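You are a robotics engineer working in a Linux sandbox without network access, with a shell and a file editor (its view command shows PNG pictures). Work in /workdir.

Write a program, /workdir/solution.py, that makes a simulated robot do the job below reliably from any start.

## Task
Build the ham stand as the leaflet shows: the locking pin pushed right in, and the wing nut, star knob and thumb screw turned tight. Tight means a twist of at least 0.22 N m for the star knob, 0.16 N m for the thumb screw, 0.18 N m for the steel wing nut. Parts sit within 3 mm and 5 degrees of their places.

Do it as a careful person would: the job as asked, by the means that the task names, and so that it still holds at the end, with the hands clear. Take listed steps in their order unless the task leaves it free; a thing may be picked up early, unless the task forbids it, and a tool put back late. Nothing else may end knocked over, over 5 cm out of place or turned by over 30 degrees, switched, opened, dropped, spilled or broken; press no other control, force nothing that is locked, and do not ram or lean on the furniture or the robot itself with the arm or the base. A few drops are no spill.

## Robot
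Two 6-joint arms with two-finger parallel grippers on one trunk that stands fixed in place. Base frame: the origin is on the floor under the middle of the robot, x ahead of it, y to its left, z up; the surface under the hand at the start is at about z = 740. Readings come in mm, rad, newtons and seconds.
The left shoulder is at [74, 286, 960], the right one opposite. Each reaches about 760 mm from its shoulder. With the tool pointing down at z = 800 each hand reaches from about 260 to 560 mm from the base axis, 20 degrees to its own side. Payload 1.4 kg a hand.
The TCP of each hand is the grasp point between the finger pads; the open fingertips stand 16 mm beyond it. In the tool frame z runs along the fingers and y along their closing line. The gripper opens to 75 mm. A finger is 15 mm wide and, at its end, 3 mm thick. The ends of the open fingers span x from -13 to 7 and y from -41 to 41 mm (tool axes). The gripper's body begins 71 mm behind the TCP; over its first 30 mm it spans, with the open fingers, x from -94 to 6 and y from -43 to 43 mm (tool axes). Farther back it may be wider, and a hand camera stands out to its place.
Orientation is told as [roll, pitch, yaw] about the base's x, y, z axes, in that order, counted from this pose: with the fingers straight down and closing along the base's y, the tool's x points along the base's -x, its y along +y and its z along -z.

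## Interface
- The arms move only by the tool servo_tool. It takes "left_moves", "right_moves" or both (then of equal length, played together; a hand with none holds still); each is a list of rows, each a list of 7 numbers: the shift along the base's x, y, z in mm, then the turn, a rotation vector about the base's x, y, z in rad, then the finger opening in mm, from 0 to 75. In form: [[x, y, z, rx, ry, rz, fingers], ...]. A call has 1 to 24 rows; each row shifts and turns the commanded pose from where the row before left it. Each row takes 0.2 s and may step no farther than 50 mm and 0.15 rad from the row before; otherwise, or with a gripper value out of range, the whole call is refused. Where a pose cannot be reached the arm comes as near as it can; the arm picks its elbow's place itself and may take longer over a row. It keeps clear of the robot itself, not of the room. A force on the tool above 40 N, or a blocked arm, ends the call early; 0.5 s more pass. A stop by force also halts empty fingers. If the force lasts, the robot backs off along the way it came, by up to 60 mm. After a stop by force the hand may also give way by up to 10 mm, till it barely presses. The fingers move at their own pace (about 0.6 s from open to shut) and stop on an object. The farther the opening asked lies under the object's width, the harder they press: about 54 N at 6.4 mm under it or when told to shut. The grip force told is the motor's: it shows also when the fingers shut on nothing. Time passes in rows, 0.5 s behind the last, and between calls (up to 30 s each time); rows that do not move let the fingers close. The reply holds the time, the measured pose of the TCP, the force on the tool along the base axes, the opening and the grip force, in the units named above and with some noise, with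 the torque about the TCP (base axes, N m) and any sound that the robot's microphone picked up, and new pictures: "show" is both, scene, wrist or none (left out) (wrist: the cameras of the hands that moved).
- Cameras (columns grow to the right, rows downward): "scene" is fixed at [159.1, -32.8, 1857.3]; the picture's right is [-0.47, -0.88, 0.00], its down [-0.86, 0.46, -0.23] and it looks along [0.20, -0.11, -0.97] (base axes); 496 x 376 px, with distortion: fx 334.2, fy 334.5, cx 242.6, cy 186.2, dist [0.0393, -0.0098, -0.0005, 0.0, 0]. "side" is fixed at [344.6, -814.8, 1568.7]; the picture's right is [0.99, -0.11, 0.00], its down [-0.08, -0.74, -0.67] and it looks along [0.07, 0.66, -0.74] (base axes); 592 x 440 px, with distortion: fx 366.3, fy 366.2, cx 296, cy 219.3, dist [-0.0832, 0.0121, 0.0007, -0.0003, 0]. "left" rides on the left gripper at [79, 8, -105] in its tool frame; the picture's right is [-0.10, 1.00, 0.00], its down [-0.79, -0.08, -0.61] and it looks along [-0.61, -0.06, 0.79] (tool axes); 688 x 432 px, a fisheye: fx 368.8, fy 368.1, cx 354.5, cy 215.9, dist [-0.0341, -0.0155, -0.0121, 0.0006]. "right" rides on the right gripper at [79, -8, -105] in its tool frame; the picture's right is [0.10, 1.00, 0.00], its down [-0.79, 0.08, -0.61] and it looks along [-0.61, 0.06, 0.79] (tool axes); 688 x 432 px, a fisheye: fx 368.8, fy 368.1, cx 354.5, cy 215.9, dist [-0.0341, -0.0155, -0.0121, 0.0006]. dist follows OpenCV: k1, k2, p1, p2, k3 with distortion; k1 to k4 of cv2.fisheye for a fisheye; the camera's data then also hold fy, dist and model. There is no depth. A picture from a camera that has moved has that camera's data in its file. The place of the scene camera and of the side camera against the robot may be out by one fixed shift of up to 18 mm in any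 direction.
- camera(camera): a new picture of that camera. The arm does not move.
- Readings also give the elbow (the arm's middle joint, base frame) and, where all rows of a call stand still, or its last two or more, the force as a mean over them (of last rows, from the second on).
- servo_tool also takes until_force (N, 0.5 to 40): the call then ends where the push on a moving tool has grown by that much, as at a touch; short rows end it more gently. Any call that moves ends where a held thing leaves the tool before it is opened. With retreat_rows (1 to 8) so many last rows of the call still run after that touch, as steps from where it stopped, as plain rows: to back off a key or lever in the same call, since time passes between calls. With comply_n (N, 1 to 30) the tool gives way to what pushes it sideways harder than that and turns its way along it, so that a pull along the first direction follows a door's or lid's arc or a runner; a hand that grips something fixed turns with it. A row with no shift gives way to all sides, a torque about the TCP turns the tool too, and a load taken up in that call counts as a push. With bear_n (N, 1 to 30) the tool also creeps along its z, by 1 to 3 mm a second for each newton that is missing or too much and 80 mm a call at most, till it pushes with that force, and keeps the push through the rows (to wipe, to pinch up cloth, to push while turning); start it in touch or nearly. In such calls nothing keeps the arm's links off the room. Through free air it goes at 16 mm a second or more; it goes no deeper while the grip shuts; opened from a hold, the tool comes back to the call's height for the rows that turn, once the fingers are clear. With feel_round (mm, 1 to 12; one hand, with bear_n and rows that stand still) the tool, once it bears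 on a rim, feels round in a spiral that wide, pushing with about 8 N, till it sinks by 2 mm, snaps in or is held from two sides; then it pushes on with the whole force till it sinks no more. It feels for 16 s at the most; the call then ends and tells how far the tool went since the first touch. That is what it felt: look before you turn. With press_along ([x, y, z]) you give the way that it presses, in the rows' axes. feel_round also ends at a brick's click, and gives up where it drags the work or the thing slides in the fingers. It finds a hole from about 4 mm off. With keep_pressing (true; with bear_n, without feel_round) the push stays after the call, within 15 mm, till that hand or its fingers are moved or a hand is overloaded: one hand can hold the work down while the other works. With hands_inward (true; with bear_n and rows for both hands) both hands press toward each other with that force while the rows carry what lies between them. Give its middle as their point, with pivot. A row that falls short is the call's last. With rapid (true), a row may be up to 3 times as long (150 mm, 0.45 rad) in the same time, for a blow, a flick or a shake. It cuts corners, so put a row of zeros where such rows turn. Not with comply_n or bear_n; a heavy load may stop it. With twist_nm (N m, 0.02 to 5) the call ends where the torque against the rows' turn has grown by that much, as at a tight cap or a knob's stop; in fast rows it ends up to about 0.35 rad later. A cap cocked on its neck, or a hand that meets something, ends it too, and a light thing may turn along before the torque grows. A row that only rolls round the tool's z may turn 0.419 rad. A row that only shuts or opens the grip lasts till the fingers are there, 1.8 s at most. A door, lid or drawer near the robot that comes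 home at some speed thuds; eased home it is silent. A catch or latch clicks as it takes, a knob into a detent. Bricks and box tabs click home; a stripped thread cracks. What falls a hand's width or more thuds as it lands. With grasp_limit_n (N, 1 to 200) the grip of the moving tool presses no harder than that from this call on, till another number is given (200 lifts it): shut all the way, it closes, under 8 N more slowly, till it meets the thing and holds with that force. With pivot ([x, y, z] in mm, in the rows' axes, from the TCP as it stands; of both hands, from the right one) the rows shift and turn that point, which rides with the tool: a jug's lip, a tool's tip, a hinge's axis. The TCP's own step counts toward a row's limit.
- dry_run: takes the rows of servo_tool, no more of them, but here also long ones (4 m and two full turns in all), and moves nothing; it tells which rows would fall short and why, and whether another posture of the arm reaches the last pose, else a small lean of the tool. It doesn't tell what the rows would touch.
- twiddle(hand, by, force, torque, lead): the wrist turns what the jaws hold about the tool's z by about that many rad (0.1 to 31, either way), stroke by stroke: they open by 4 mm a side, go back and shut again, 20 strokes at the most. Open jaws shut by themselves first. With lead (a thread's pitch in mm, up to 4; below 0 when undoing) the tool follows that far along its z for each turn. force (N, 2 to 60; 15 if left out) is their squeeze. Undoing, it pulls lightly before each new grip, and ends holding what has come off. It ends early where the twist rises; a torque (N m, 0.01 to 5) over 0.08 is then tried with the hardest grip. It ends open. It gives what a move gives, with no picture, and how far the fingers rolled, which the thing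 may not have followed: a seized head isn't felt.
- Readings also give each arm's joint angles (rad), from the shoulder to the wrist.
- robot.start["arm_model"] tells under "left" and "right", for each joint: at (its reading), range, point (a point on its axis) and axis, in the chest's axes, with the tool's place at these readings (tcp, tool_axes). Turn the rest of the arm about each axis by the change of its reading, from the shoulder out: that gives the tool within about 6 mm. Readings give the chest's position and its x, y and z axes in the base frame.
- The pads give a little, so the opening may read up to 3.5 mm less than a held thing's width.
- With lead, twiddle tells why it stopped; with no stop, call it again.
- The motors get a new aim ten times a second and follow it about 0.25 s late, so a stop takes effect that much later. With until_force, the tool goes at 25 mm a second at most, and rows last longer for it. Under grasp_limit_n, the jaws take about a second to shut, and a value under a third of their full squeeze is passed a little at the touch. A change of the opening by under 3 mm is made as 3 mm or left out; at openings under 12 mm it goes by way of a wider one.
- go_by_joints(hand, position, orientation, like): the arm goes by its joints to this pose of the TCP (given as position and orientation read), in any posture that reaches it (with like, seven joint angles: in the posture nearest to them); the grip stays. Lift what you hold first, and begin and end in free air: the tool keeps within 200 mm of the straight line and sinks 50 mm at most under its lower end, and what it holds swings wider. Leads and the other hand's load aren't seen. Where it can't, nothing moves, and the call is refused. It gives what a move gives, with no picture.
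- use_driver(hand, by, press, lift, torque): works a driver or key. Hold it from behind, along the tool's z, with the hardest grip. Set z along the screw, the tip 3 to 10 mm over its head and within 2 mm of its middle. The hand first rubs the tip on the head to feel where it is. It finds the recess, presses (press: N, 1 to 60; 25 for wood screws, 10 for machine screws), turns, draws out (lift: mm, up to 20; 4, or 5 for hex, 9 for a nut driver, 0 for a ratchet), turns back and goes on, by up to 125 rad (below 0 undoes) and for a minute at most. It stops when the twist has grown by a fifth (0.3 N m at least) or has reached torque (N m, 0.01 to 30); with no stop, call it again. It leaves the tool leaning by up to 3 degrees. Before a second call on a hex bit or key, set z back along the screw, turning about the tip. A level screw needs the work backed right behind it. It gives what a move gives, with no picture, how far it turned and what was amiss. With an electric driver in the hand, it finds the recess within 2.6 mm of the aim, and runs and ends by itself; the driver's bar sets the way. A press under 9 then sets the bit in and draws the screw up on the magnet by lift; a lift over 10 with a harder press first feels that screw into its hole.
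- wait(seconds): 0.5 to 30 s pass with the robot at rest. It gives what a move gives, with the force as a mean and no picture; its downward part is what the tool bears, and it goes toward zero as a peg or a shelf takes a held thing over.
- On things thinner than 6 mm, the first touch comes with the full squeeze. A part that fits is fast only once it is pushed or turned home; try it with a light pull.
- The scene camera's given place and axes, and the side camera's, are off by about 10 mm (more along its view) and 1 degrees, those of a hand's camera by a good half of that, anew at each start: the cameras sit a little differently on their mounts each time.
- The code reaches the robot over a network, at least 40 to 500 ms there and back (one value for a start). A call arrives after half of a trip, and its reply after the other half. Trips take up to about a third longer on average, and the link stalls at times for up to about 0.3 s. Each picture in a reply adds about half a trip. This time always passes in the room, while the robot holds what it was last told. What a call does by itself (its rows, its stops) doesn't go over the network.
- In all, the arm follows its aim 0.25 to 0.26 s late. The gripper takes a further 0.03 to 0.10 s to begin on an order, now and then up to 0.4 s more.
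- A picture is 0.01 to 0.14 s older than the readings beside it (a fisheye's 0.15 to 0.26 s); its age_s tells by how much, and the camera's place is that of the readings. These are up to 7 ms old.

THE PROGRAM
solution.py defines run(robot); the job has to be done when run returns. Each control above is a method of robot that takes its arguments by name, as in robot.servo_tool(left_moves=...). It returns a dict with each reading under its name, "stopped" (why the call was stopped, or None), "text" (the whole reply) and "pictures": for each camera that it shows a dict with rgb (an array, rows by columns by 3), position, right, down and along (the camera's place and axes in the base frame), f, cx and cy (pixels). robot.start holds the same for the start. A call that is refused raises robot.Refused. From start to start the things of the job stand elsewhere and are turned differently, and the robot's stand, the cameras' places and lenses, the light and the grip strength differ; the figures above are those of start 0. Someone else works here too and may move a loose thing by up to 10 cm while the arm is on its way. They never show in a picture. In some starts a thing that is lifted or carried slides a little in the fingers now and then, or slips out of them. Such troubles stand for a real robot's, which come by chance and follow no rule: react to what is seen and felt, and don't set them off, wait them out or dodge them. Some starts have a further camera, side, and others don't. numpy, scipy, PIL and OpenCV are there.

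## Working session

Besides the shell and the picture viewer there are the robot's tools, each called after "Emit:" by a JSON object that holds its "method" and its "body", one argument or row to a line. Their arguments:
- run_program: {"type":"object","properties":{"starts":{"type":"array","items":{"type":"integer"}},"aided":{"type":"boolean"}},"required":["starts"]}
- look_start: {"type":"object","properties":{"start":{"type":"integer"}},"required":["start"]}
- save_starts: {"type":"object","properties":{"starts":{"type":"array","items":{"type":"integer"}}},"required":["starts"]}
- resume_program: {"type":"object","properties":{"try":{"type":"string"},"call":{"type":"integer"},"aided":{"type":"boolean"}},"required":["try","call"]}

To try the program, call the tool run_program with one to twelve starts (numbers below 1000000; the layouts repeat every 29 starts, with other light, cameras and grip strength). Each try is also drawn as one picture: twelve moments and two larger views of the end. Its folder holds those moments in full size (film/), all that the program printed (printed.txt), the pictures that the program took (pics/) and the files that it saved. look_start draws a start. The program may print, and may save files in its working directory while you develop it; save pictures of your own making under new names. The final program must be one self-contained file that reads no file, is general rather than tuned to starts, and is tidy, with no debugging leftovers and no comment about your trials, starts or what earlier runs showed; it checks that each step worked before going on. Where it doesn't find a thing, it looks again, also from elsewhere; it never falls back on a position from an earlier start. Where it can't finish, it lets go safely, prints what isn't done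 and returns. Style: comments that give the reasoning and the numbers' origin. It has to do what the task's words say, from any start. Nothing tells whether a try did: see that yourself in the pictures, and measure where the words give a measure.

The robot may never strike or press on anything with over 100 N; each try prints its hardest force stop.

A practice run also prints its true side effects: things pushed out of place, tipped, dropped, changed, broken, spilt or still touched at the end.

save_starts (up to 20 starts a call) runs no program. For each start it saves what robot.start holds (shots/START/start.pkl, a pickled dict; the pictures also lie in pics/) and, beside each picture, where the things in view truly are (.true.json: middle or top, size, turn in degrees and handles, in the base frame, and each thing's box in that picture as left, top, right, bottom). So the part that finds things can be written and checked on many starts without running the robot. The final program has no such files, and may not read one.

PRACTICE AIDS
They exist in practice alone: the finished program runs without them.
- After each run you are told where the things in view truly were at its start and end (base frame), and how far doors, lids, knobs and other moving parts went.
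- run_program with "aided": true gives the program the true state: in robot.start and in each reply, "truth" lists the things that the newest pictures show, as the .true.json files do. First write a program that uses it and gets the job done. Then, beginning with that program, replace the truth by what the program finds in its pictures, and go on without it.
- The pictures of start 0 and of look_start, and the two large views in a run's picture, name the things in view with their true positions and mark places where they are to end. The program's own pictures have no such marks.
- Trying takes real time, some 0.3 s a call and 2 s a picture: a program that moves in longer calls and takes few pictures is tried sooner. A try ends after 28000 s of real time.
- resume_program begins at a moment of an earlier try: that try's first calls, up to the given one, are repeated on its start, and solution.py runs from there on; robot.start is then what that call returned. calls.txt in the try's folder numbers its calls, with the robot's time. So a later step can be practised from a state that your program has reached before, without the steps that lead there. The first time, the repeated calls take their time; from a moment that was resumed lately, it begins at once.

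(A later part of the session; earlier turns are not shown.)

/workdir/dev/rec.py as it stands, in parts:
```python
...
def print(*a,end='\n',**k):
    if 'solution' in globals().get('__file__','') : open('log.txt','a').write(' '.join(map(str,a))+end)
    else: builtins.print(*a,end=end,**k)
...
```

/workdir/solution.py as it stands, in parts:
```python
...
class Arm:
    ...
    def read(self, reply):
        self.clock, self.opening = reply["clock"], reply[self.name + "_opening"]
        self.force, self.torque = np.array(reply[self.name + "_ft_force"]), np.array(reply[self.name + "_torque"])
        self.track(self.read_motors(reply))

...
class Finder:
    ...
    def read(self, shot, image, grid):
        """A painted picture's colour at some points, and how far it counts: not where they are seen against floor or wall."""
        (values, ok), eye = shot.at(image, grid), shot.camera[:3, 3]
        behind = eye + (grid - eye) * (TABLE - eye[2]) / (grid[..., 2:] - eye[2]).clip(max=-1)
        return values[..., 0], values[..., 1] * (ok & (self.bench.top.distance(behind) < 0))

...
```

Emit:
{"method": "run_program", "body": {
  "starts": [212,213,214,215,216,217,218,219,220,221,222,223],
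  "aided": false
}}

```text
start 212: the program ran to its end; ended at 7356 s after 2845 calls; force stops 0; side effects: none; picture: runs/078_start212/film.png
truly, at the start (base frame, mm): stand board middle [377.0, 24.0, 772.0], turned -88.0 degrees; spiked rest middle [317.0, 464.0, 765.0], turned 58.0 degrees; upright middle [584.0, 227.0, 832.0], turned 160.0 degrees; locking pin middle [298.0, -244.0, 751.0], turned -135.0 degrees; wooden arm middle [505.0, -262.0, 750.0], turned 105.0 degrees; hoof ring middle [496.0, 404.0, 818.0], turned -87.0 degrees; steel wing nut middle [207.0, 103.0, 747.0], turned 49.0 degrees; star knob middle [369.0, -324.0, 751.0], turned 25.0 degrees; thumb screw middle [527.0, 310.0, 779.0], turned 159.0 degrees; pine holder middle [496.0, 409.0, 762.0], turned -87.0 degrees
truly, at the end (base frame, mm): stand board middle [380.0, 12.0, 772.0], turned -88.0 degrees; spiked rest middle [377.0, 127.0, 789.0], turned -88.0 degrees; upright middle [384.0, -137.0, 857.0], turned 92.0 degrees; locking pin middle [365.0, -139.0, 784.0], turned -89.0 degrees; wooden arm middle [383.0, -97.0, 924.0], turned -88.0 degrees; hoof ring middle [489.0, -285.0, 753.0], turned 26.0 degrees; steel wing nut middle [378.0, 80.0, 778.0], turned 63.0 degrees; star knob middle [384.0, -137.0, 946.0], turned 48.0 degrees; thumb screw middle [447.0, -306.0, 756.0], turned -99.0 degrees; pine holder middle [496.0, 409.0, 762.0], turned -87.0 degrees
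A step has failed: the right arm has no room where it is to go.
A step has failed: the hoof ring does not go on.
A step has failed: the hoof ring has slipped out of the hand.
A step has failed: the hoof ring does not go on.
A step has failed: the hoof ring does not go on.
A step has failed: the right arm has no room where it is to go.
A step has failed: the hoof ring does not go on.
A step has failed: the hoof ring does not go on.
A step has failed: the hoof ring has shifted in the hand.
A step has failed: the hoof ring is not found.
Giving up: 10 attempts in a row have failed. Not in place: hoof ring.

start 213: the program ran to its end; ended at 5237 s after 1851 calls; force stops 0; side effects: none; picture: runs/078_start213/film.png
truly, at the start (base frame, mm): stand board middle [538.0, -127.0, 772.0], turned -92.0 degrees; spiked rest middle [384.0, 304.0, 765.0], turned 82.0 degrees; upright middle [758.0, 255.0, 832.0], turned -143.0 degrees; locking pin middle [354.0, -376.0, 751.0], turned 123.0 degrees; wooden arm middle [379.0, -525.0, 750.0], turned -166.0 degrees; hoof ring middle [523.0, 255.0, 818.0], turned -92.0 degrees; steel wing nut middle [397.0, 15.0, 747.0], turned 37.0 degrees; star knob middle [590.0, -405.0, 751.0], turned 105.0 degrees; thumb screw middle [647.0, 149.0, 748.0], turned 27.0 degrees; pine holder middle [523.0, 260.0, 762.0], turned -92.0 degrees
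truly, at the end (base frame, mm): stand board middle [541.0, -128.0, 772.0], turned -92.0 degrees; spiked rest middle [545.0, -12.0, 789.0], turned -92.0 degrees; upright middle [536.0, -276.0, 857.0], turned 88.0 degrees; locking pin middle [516.0, -277.0, 784.0], turned -93.0 degrees; wooden arm middle [540.0, -235.0, 923.0], turned -94.0 degrees; hoof ring middle [543.0, -194.0, 966.0], turned 84.0 degrees; steel wing nut middle [543.0, -60.0, 778.0], turned 54.0 degrees; star knob middle [538.0, -275.0, 946.0], turned -16.0 degrees; thumb screw middle [544.0, -194.0, 1013.0], turned 77.0 degrees; pine holder middle [522.0, 260.0, 762.0], turned -92.0 degrees
A step has failed: the star knob has slipped out of the hand.

start 214: the program ran to its end; ended at 8188 s after 3031 calls; force stops 0; side effects: none; picture: runs/078_start214/film.png
truly, at the start (base frame, mm): stand board middle [561.0, 24.0, 772.0], turned -90.0 degrees; spiked rest middle [453.0, 430.0, 765.0], turned 148.0 degrees; upright middle [385.0, 266.0, 832.0], turned 34.0 degrees; locking pin middle [383.0, -129.0, 751.0], turned 1.0 degrees; wooden arm middle [388.0, -223.0, 750.0], turned 4.0 degrees; hoof ring middle [639.0, 371.0, 818.0], turned -96.0 degrees; steel wing nut middle [327.0, 123.0, 747.0], turned 32.0 degrees; star knob middle [527.0, -292.0, 751.0], turned 36.0 degrees; thumb screw middle [428.0, 183.0, 748.0], turned 171.0 degrees; pine holder middle [640.0, 376.0, 762.0], turned -96.0 degrees
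truly, at the end (base frame, mm): stand board middle [561.0, 24.0, 772.0], turned -90.0 degrees; spiked rest middle [562.0, 139.0, 789.0], turned -91.0 degrees; upright middle [561.0, -125.0, 857.0], turned 90.0 degrees; locking pin middle [541.0, -126.0, 784.0], turned -92.0 degrees; wooden arm middle [561.0, -84.0, 923.0], turned -91.0 degrees; hoof ring middle [574.0, -42.0, 962.0], turned -92.0 degrees; steel wing nut middle [562.0, 92.0, 778.0], turned -96.0 degrees; star knob middle [561.0, -123.0, 946.0], turned -15.0 degrees; thumb screw middle [496.0, 370.0, 748.0], turned 174.0 degrees; pine holder middle [640.0, 376.0, 762.0], turned -96.0 degrees
A step has failed: the spiked rest has slipped out of the hand.
A step has failed: the wing nut has slipped out of the hand.
A step has failed: the grip on the wing nut is 0.0 mm wide.
A step has failed: the star knob has slipped out of the hand.
A step has failed: the hoof ring has slipped out of the hand.
A step has failed: the thumb screw does not go home.
A step has failed: the left arm does not reach.
A step has failed: the thumb screw does not go home.
A step has failed: the thumb screw does not go home.
A step has failed: the thumb screw does not go home.
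A step has failed: the thumb screw does not go home.
A step has failed: the thumb screw does not go home.
A step has failed: the thumb screw does not go home.
A step has failed: the thumb screw does not go home.
A step has failed: the thumb screw does not go home.
Giving up: 10 attempts in a row have failed. Not in place: thumb screw.

start 215: the program ran to its end; ended at 4618 s after 1835 calls; force stops 0; side effects: none; picture: runs/078_start215/film.png
truly, at the start (base frame, mm): stand board middle [475.0, -35.0, 772.0], turned -85.0 degrees; spiked rest middle [298.0, 359.0, 765.0], turned 106.0 degrees; upright middle [237.0, 84.0, 832.0], turned 84.0 degrees; locking pin middle [290.0, -179.0, 751.0], turned 155.0 degrees; wooden arm middle [515.0, -466.0, 750.0], turned 74.0 degrees; hoof ring middle [482.0, 357.0, 818.0], turned -82.0 degrees; steel wing nut middle [243.0, -23.0, 747.0], turned 46.0 degrees; star knob middle [372.0, -282.0, 751.0], turned -68.0 degrees; thumb screw middle [555.0, 221.0, 748.0], turned 127.0 degrees; pine holder middle [481.0, 362.0, 762.0], turned -82.0 degrees
truly, at the end (base frame, mm): stand board middle [475.0, -35.0, 772.0], turned -86.0 degrees; spiked rest middle [465.0, 80.0, 789.0], turned -85.0 degrees; upright middle [487.0, -183.0, 857.0], turned 94.0 degrees; locking pin middle [468.0, -186.0, 784.0], turned -86.0 degrees; wooden arm middle [485.0, -142.0, 923.0], turned -87.0 degrees; hoof ring middle [483.0, -101.0, 966.0], turned -88.0 degrees; steel wing nut middle [469.0, 33.0, 778.0], turned 66.0 degrees; star knob middle [487.0, -182.0, 946.0], turned -133.0 degrees; thumb screw middle [483.0, -100.0, 1013.0], turned -93.0 degrees; pine holder middle [481.0, 362.0, 762.0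], turned -82.0 degrees
A step has failed: the locking pin does not go on.
A step has failed: the locking pin does not go on.

start 216: the program ran to its end; ended at 4041 s after 1677 calls; force stops 0; side effects: none; picture: runs/078_start216/film.png
truly, at the start (base frame, mm): stand board middle [483.0, -39.0, 772.0], turned -101.0 degrees; spiked rest middle [366.0, 333.0, 765.0], turned 14.0 degrees; upright middle [740.0, 240.0, 832.0], turned -100.0 degrees; locking pin middle [304.0, -95.0, 751.0], turned 5.0 degrees; wooden arm middle [466.0, -438.0, 750.0], turned -175.0 degrees; hoof ring middle [541.0, 321.0, 818.0], turned -93.0 degrees; steel wing nut middle [312.0, -11.0, 747.0], turned -110.0 degrees; star knob middle [422.0, -320.0, 751.0], turned -101.0 degrees; thumb screw middle [532.0, 200.0, 748.0], turned 82.0 degrees; pine holder middle [541.0, 326.0, 762.0], turned -93.0 degrees
truly, at the end (base frame, mm): stand board middle [483.0, -39.0, 772.0], turned -101.0 degrees; spiked rest middle [505.0, 74.0, 789.0], turned -101.0 degrees; upright middle [455.0, -185.0, 857.0], turned -101.0 degrees; locking pin middle [437.0, -182.0, 784.0], turned -102.0 degrees; wooden arm middle [464.0, -145.0, 923.0], turned -102.0 degrees; hoof ring middle [472.0, -105.0, 966.0], turned -104.0 degrees; steel wing nut middle [496.0, 28.0, 778.0], turned 48.0 degrees; star knob middle [455.0, -183.0, 946.0], turned -151.0 degrees; thumb screw middle [472.0, -104.0, 1013.0], turned -102.0 degrees; pine holder middle [541.0, 326.0, 762.0], turned -93.0 degrees
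A step has failed: the wooden arm has slipped out of the hand.

start 217: the program ran to its end; ended at 7986 s after 2970 calls; force stops 0; side effects: none; picture: runs/078_start217/film.png
truly, at the start (base frame, mm): stand board middle [520.0, -104.0, 772.0], turned -91.0 degrees; spiked rest middle [457.0, 343.0, 765.0], turned -161.0 degrees; upright middle [338.0, 257.0, 832.0], turned 153.0 degrees; locking pin middle [368.0, -237.0, 751.0], turned -91.0 degrees; wooden arm middle [508.0, -425.0, 750.0], turned -164.0 degrees; hoof ring middle [663.0, 278.0, 818.0], turned -56.0 degrees; steel wing nut middle [359.0, 63.0, 747.0], turned -102.0 degrees; star knob middle [380.0, -427.0, 751.0], turned 45.0 degrees; thumb screw middle [352.0, 133.0, 748.0], turned 170.0 degrees; pine holder middle [660.0, 282.0, 762.0], turned -56.0 degrees
truly, at the end (base frame, mm): stand board middle [519.0, -104.0, 772.0], turned -91.0 degrees; spiked rest middle [521.0, 10.0, 789.0], turned -91.0 degrees; upright middle [517.0, -254.0, 857.0], turned 89.0 degrees; locking pin middle [498.0, -254.0, 784.0], turned -92.0 degrees; wooden arm middle [518.0, -213.0, 924.0], turned -92.0 degrees; hoof ring middle [389.0, -424.0, 753.0], turned 50.0 degrees; steel wing nut middle [520.0, -36.0, 778.0], turned 60.0 degrees; star knob middle [517.0, -253.0, 946.0], turned 106.0 degrees; thumb screw middle [419.0, -388.0, 756.0], turned 126.0 degrees
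A step has failed: the right arm has no room where it is to go.
A step has failed: the hoof ring has slipped out of the hand.
A step has failed: the hoof ring does not go on.
A step has failed: the right arm has no room where it is to go.
A step has failed: the hoof ring does not go on.
A step has failed: the hoof ring is not found.
A step has failed: the hoof ring is not found.
A step has failed: the hoof ring is not found.
A step has failed: the hoof ring is not found.
A step has failed: the hoof ring is not found.
Giving up: 10 attempts in a row have failed. Not in place: hoof ring.

start 218: the program ran to its end; ended at 4594 s after 1831 calls; force stops 0; side effects: none; picture: runs/078_start218/film.png
truly, at the start (base frame, mm): stand board middle [586.0, -65.0, 772.0], turned 88.0 degrees; spiked rest middle [375.0, 326.0, 765.0], turned 100.0 degrees; upright middle [637.0, 393.0, 832.0], turned -179.0 degrees; locking pin middle [384.0, -188.0, 751.0], turned 95.0 degrees; wooden arm middle [555.0, -343.0, 750.0], turned 13.0 degrees; hoof ring middle [536.0, 294.0, 818.0], turned -94.0 degrees; steel wing nut middle [449.0, 43.0, 747.0], turned 37.0 degrees; star knob middle [374.0, -280.0, 751.0], turned -175.0 degrees; thumb screw middle [378.0, -45.0, 748.0], turned 130.0 degrees; pine holder middle [536.0, 299.0, 762.0], turned -94.0 degrees
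truly, at the end (base frame, mm): stand board middle [584.0, -52.0, 772.0], turned 89.0 degrees; spiked rest middle [581.0, -167.0, 789.0], turned 89.0 degrees; upright middle [589.0, 96.0, 857.0], turned 89.0 degrees; locking pin middle [607.0, 96.0, 784.0], turned 88.0 degrees; wooden arm middle [589.0, 55.0, 924.0], turned 88.0 degrees; hoof ring middle [588.0, 14.0, 966.0], turned -94.0 degrees; steel wing nut middle [582.0, -120.0, 778.0], turned 56.0 degrees; star knob middle [590.0, 94.0, 946.0], turned -141.0 degrees; thumb screw middle [589.0, 13.0, 1013.0], turned 92.0 degrees; pine holder middle [536.0, 300.0, 762.0], turned -94.0 degrees

start 219: the program ran to its end; ended at 4134 s after 1509 calls; force stops 0; side effects: none; picture: runs/078_start219/film.png
truly, at the start (base frame, mm): stand board middle [460.0, -20.0, 772.0], turned -90.0 degrees; spiked rest middle [379.0, 284.0, 765.0], turned 63.0 degrees; upright middle [410.0, 450.0, 832.0], turned -98.0 degrees; locking pin middle [419.0, -325.0, 751.0], turned -4.0 degrees; wooden arm middle [557.0, -308.0, 750.0], turned 134.0 degrees; hoof ring middle [531.0, 334.0, 818.0], turned -89.0 degrees; steel wing nut middle [310.0, 6.0, 747.0], turned -176.0 degrees; star knob middle [492.0, -480.0, 751.0], turned 129.0 degrees; thumb screw middle [593.0, 175.0, 748.0], turned 82.0 degrees; pine holder middle [531.0, 339.0, 762.0], turned -89.0 degrees
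truly, at the end (base frame, mm): stand board middle [460.0, -20.0, 772.0], turned -90.0 degrees; spiked rest middle [460.0, 95.0, 789.0], turned -91.0 degrees; upright middle [459.0, -169.0, 857.0], turned 90.0 degrees; locking pin middle [440.0, -170.0, 784.0], turned -90.0 degrees; wooden arm middle [459.0, -128.0, 923.0], turned -91.0 degrees; hoof ring middle [460.0, -87.0, 966.0], turned -93.0 degrees; steel wing nut middle [460.0, 48.0, 778.0], turned -118.0 degrees; star knob middle [459.0, -167.0, 946.0], turned 161.0 degrees; thumb screw middle [460.0, -86.0, 1013.0], turned -92.0 degrees; pine holder middle [530.0, 339.0, 762.0], turned -89.0 degrees
A step has failed: the spiked rest is not home.
A step has failed: the wing nut has shifted in the hand.
A step has failed: the thumb screw has slipped out of the hand.

start 220: the program ran to its end; ended at 3813 s after 1551 calls; force stops 0; side effects: none; picture: runs/078_start220/film.png
truly, at the start (base frame, mm): stand board middle [508.0, -23.0, 772.0], turned -92.0 degrees; spiked rest middle [325.0, 320.0, 765.0], turned 85.0 degrees; upright middle [599.0, 254.0, 832.0], turned -77.0 degrees; locking pin middle [296.0, -251.0, 751.0], turned 154.0 degrees; wooden arm middle [604.0, -312.0, 750.0], turned 79.0 degrees; hoof ring middle [509.0, 328.0, 818.0], turned -88.0 degrees; steel wing nut middle [357.0, 91.0, 747.0], turned 173.0 degrees; star knob middle [464.0, -340.0, 751.0], turned 90.0 degrees; thumb screw middle [313.0, 167.0, 748.0], turned 66.0 degrees; pine holder middle [509.0, 333.0, 762.0], turned -88.0 degrees
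truly, at the end (base frame, mm): stand board middle [509.0, -23.0, 772.0], turned -92.0 degrees; spiked rest middle [513.0, 92.0, 789.0], turned -91.0 degrees; upright middle [504.0, -171.0, 857.0], turned -92.0 degrees; locking pin middle [485.0, -171.0, 784.0], turned -93.0 degrees; wooden arm middle [506.0, -130.0, 923.0], turned -93.0 degrees; hoof ring middle [508.0, -89.0, 966.0], turned -95.0 degrees; steel wing nut middle [511.0, 45.0, 778.0], turned 61.0 degrees; star knob middle [504.0, -170.0, 946.0], turned 100.0 degrees; thumb screw middle [508.0, -88.0, 1013.0], turned -91.0 degrees; pine holder middle [509.0, 333.0, 762.0], turned -88.0 degrees

start 221: the program ran to its end; ended at 4843 s after 1850 calls; force stops 0; side effects: none; picture: runs/078_start221/film.png
truly, at the start (base frame, mm): stand board middle [465.0, -157.0, 772.0], turned -90.0 degrees; spiked rest middle [476.0, 244.0, 765.0], turned 51.0 degrees; upright middle [589.0, 44.0, 832.0], turned -11.0 degrees; locking pin middle [384.0, -424.0, 751.0], turned -1.0 degrees; wooden arm middle [479.0, -543.0, 750.0], turned -136.0 degrees; hoof ring middle [639.0, 206.0, 818.0], turned -101.0 degrees; steel wing nut middle [344.0, -83.0, 747.0], turned 120.0 degrees; star knob middle [460.0, -427.0, 751.0], turned 36.0 degrees; thumb screw middle [623.0, -68.0, 748.0], turned -30.0 degrees; pine holder middle [640.0, 211.0, 762.0], turned -101.0 degrees
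truly, at the end (base frame, mm): stand board middle [466.0, -157.0, 772.0], turned -90.0 degrees; spiked rest middle [466.0, -43.0, 789.0], turned -90.0 degrees; upright middle [467.0, -306.0, 857.0], turned -90.0 degrees; locking pin middle [448.0, -307.0, 784.0], turned -91.0 degrees; wooden arm middle [467.0, -264.0, 923.0], turned -91.0 degrees; hoof ring middle [468.0, -224.0, 966.0], turned 89.0 degrees; steel wing nut middle [466.0, -89.0, 778.0], turned 49.0 degrees; star knob middle [467.0, -304.0, 946.0], turned 45.0 degrees; thumb screw middle [468.0, -223.0, 1013.0], turned -92.0 degrees
A step has failed: the upright does not go home.

start 222: the program ran to its end; ended at 4878 s after 1914 calls; force stops 0; side effects: none; picture: runs/078_start222/film.png
truly, at the start (base frame, mm): stand board middle [337.0, -146.0, 772.0], turned -94.0 degrees; spiked rest middle [267.0, 179.0, 765.0], turned -13.0 degrees; upright middle [561.0, 379.0, 832.0], turned 75.0 degrees; locking pin middle [182.0, -344.0, 751.0], turned -19.0 degrees; wooden arm middle [443.0, -493.0, 750.0], turned -51.0 degrees; hoof ring middle [457.0, 204.0, 818.0], turned -62.0 degrees; steel wing nut middle [192.0, -62.0, 747.0], turned 74.0 degrees; star knob middle [288.0, -406.0, 751.0], turned -29.0 degrees; thumb screw middle [517.0, 185.0, 779.0], turned -63.0 degrees; leaflet middle [576.0, -154.0, 873.0], turned -86.0 degrees; pine holder middle [454.0, 209.0, 762.0], turned -62.0 degrees
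truly, at the end (base frame, mm): stand board middle [338.0, -156.0, 772.0], turned -94.0 degrees; spiked rest middle [346.0, -41.0, 789.0], turned -95.0 degrees; upright middle [327.0, -304.0, 857.0], turned -94.0 degrees; locking pin middle [308.0, -304.0, 784.0], turned -94.0 degrees; wooden arm middle [331.0, -263.0, 923.0], turned -95.0 degrees; hoof ring middle [334.0, -223.0, 966.0], turned -97.0 degrees; steel wing nut middle [343.0, -88.0, 778.0], turned -151.0 degrees; star knob middle [327.0, -303.0, 946.0], turned -20.0 degrees; thumb screw middle [335.0, -222.0, 1013.0], turned -94.0 degrees; pine holder middle [453.0, 208.0, 762.0], turned -63.0 degrees; leaflet middle [576.0, -154.0, 873.0], turned -86.0 degrees
A step has failed: the wooden arm has slipped out of the hand.
A step has failed: the wooden arm does not go on.
A step has failed: the wooden arm does not go on.

start 223: the program ran to its end; ended at 4535 s after 1522 calls; force stops 0; side effects: none; picture: runs/078_start223/film.png
truly, at the start (base frame, mm): stand board middle [474.0, -22.0, 772.0], turned -99.0 degrees; spiked rest middle [353.0, 296.0, 765.0], turned 143.0 degrees; upright middle [622.0, 102.0, 832.0], turned -94.0 degrees; locking pin middle [304.0, -347.0, 751.0], turned 87.0 degrees; wooden arm middle [463.0, -449.0, 750.0], turned 123.0 degrees; hoof ring middle [510.0, 363.0, 818.0], turned -100.0 degrees; steel wing nut middle [291.0, 99.0, 747.0], turned -57.0 degrees; star knob middle [370.0, -406.0, 751.0], turned -103.0 degrees; thumb screw middle [628.0, 201.0, 748.0], turned 12.0 degrees; pine holder middle [510.0, 368.0, 762.0], turned -100.0 degrees
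truly, at the end (base frame, mm): stand board middle [471.0, -29.0, 772.0], turned -100.0 degrees; spiked rest middle [491.0, 84.0, 789.0], turned -99.0 degrees; upright middle [444.0, -176.0, 857.0], turned -100.0 degrees; locking pin middle [425.0, -174.0, 784.0], turned -100.0 degrees; wooden arm middle [452.0, -135.0, 923.0], turned -101.0 degrees; hoof ring middle [460.0, -95.0, 966.0], turned -102.0 degrees; steel wing nut middle [483.0, 38.0, 778.0], turned 52.0 degrees; star knob middle [445.0, -174.0, 946.0], turned -87.0 degrees; thumb screw middle [460.0, -94.0, 1013.0], turned -116.0 degrees; pine holder middle [510.0, 368.0, 762.0], turned -100.0 degrees
```

```bash
cd /workdir; cmp solution.py old/final_078.py && echo identical; ls runs | tail -5
```

```text
identical
078_start219
078_start220
078_start221
078_start222
078_start223
```

Emit:
{"method": "run_program", "body": {
  "starts": [224],
  "aided": false
}}

```text
start 224: the program ran to its end; ended at 4157 s after 1566 calls; force stops 0; side effects: none; picture: runs/079_start224/film.png
truly, at the start (base frame, mm): stand board middle [484.0, -108.0, 772.0], turned -91.0 degrees; spiked rest middle [360.0, 304.0, 765.0], turned -125.0 degrees; upright middle [727.0, 254.0, 832.0], turned 91.0 degrees; locking pin middle [361.0, -422.0, 751.0], turned -48.0 degrees; wooden arm middle [584.0, -382.0, 750.0], turned -170.0 degrees; hoof ring middle [511.0, 284.0, 818.0], turned -91.0 degrees; steel wing nut middle [285.0, 145.0, 747.0], turned 86.0 degrees; star knob middle [435.0, -519.0, 751.0], turned 23.0 degrees; thumb screw middle [482.0, 145.0, 772.0], turned 26.0 degrees; pine holder middle [511.0, 289.0, 762.0], turned -91.0 degrees
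truly, at the end (base frame, mm): stand board middle [485.0, -107.0, 772.0], turned -91.0 degrees; spiked rest middle [487.0, 8.0, 789.0], turned -91.0 degrees; upright middle [482.0, -256.0, 857.0], turned -91.0 degrees; locking pin middle [463.0, -256.0, 784.0], turned -93.0 degrees; wooden arm middle [483.0, -215.0, 923.0], turned -92.0 degrees; hoof ring middle [484.0, -174.0, 966.0], turned -94.0 degrees; steel wing nut middle [486.0, -39.0, 778.0], turned -140.0 degrees; star knob middle [482.0, -254.0, 946.0], turned -16.0 degrees; thumb screw middle [485.0, -173.0, 1013.0], turned 92.0 degrees; pine holder middle [511.0, 289.0, 762.0], turned -91.0 degrees
```

```bash
cd /workdir; cat runs/079_start224/printed.txt | tail -40; cmp solution.py old/final_078.py && echo identical
```

```text
identical
```

View /workdir/runs/079_start224/film.png

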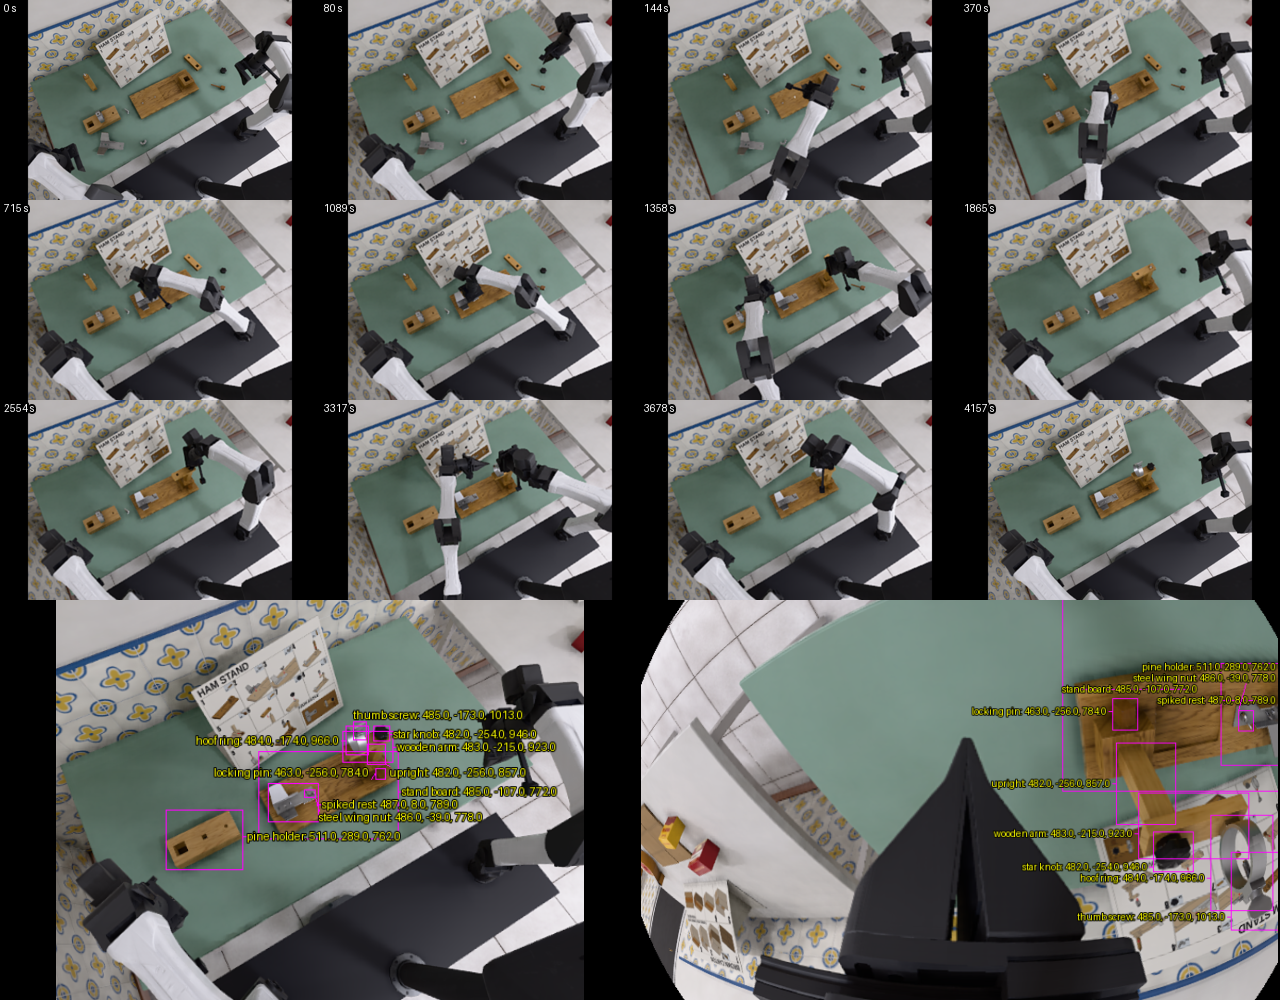

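```bash
cd /workdir; ls runs/079_start224 | head; for s in 212 213 214 215 216 217 218 219 220 221 222 223; do echo "== $s"; sort runs/078_start$s/printed.txt | uniq -c | cut -c1-140 | head -12; done; python -c "import ast;ast.parse(open('solution.py').read());print('parses')"; grep -nE "open\(|pickle|truth|imwrite|np\.load" solution.py | head
```

```text
calls.txt
film
film.png
pics
printed.txt
solution.py
== 212
      5 A step has failed: the hoof ring does not go on.
      1 A step has failed: the hoof ring has shifted in the hand.
      1 A step has failed: the hoof ring has slipped out of the hand.
      1 A step has failed: the hoof ring is not found.
      2 A step has failed: the right arm has no room where it is to go.
      1 Giving up: 10 attempts in a row have failed. Not in place: hoof ring.
== 213
      1 A step has failed: the star knob has slipped out of the hand.
== 214
      1 A step has failed: the grip on the wing nut is 0.0 mm wide.
      1 A step has failed: the hoof ring has slipped out of the hand.
      1 A step has failed: the left arm does not reach.
      1 A step has failed: the spiked rest has slipped out of the hand.
      1 A step has failed: the star knob has slipped out of the hand.
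      9 A step has failed: the thumb screw does not go home.
      1 A step has failed: the wing nut has slipped out of the hand.
      1 Giving up: 10 attempts in a row have failed. Not in place: thumb screw.
== 215
      2 A step has failed: the locking pin does not go on.
== 216
      1 A step has failed: the wooden arm has slipped out of the hand.
== 217
      2 A step has failed: the hoof ring does not go on.
      1 A step has failed: the hoof ring has slipped out of the hand.
      5 A step has failed: the hoof ring is not found.
      2 A step has failed: the right arm has no room where it is to go.
      1 Giving up: 10 attempts in a row have failed. Not in place: hoof ring.
== 218
== 219
      1 A step has failed: the spiked rest is not home.
      1 A step has failed: the thumb screw has slipped out of the hand.
      1 A step has failed: the wing nut has shifted in the hand.
== 220
== 221
      1 A step has failed: the upright does not go home.
== 222
      2 A step has failed: the wooden arm does not go on.
      1 A step has failed: the wooden arm has slipped out of the hand.
== 223
parses
```

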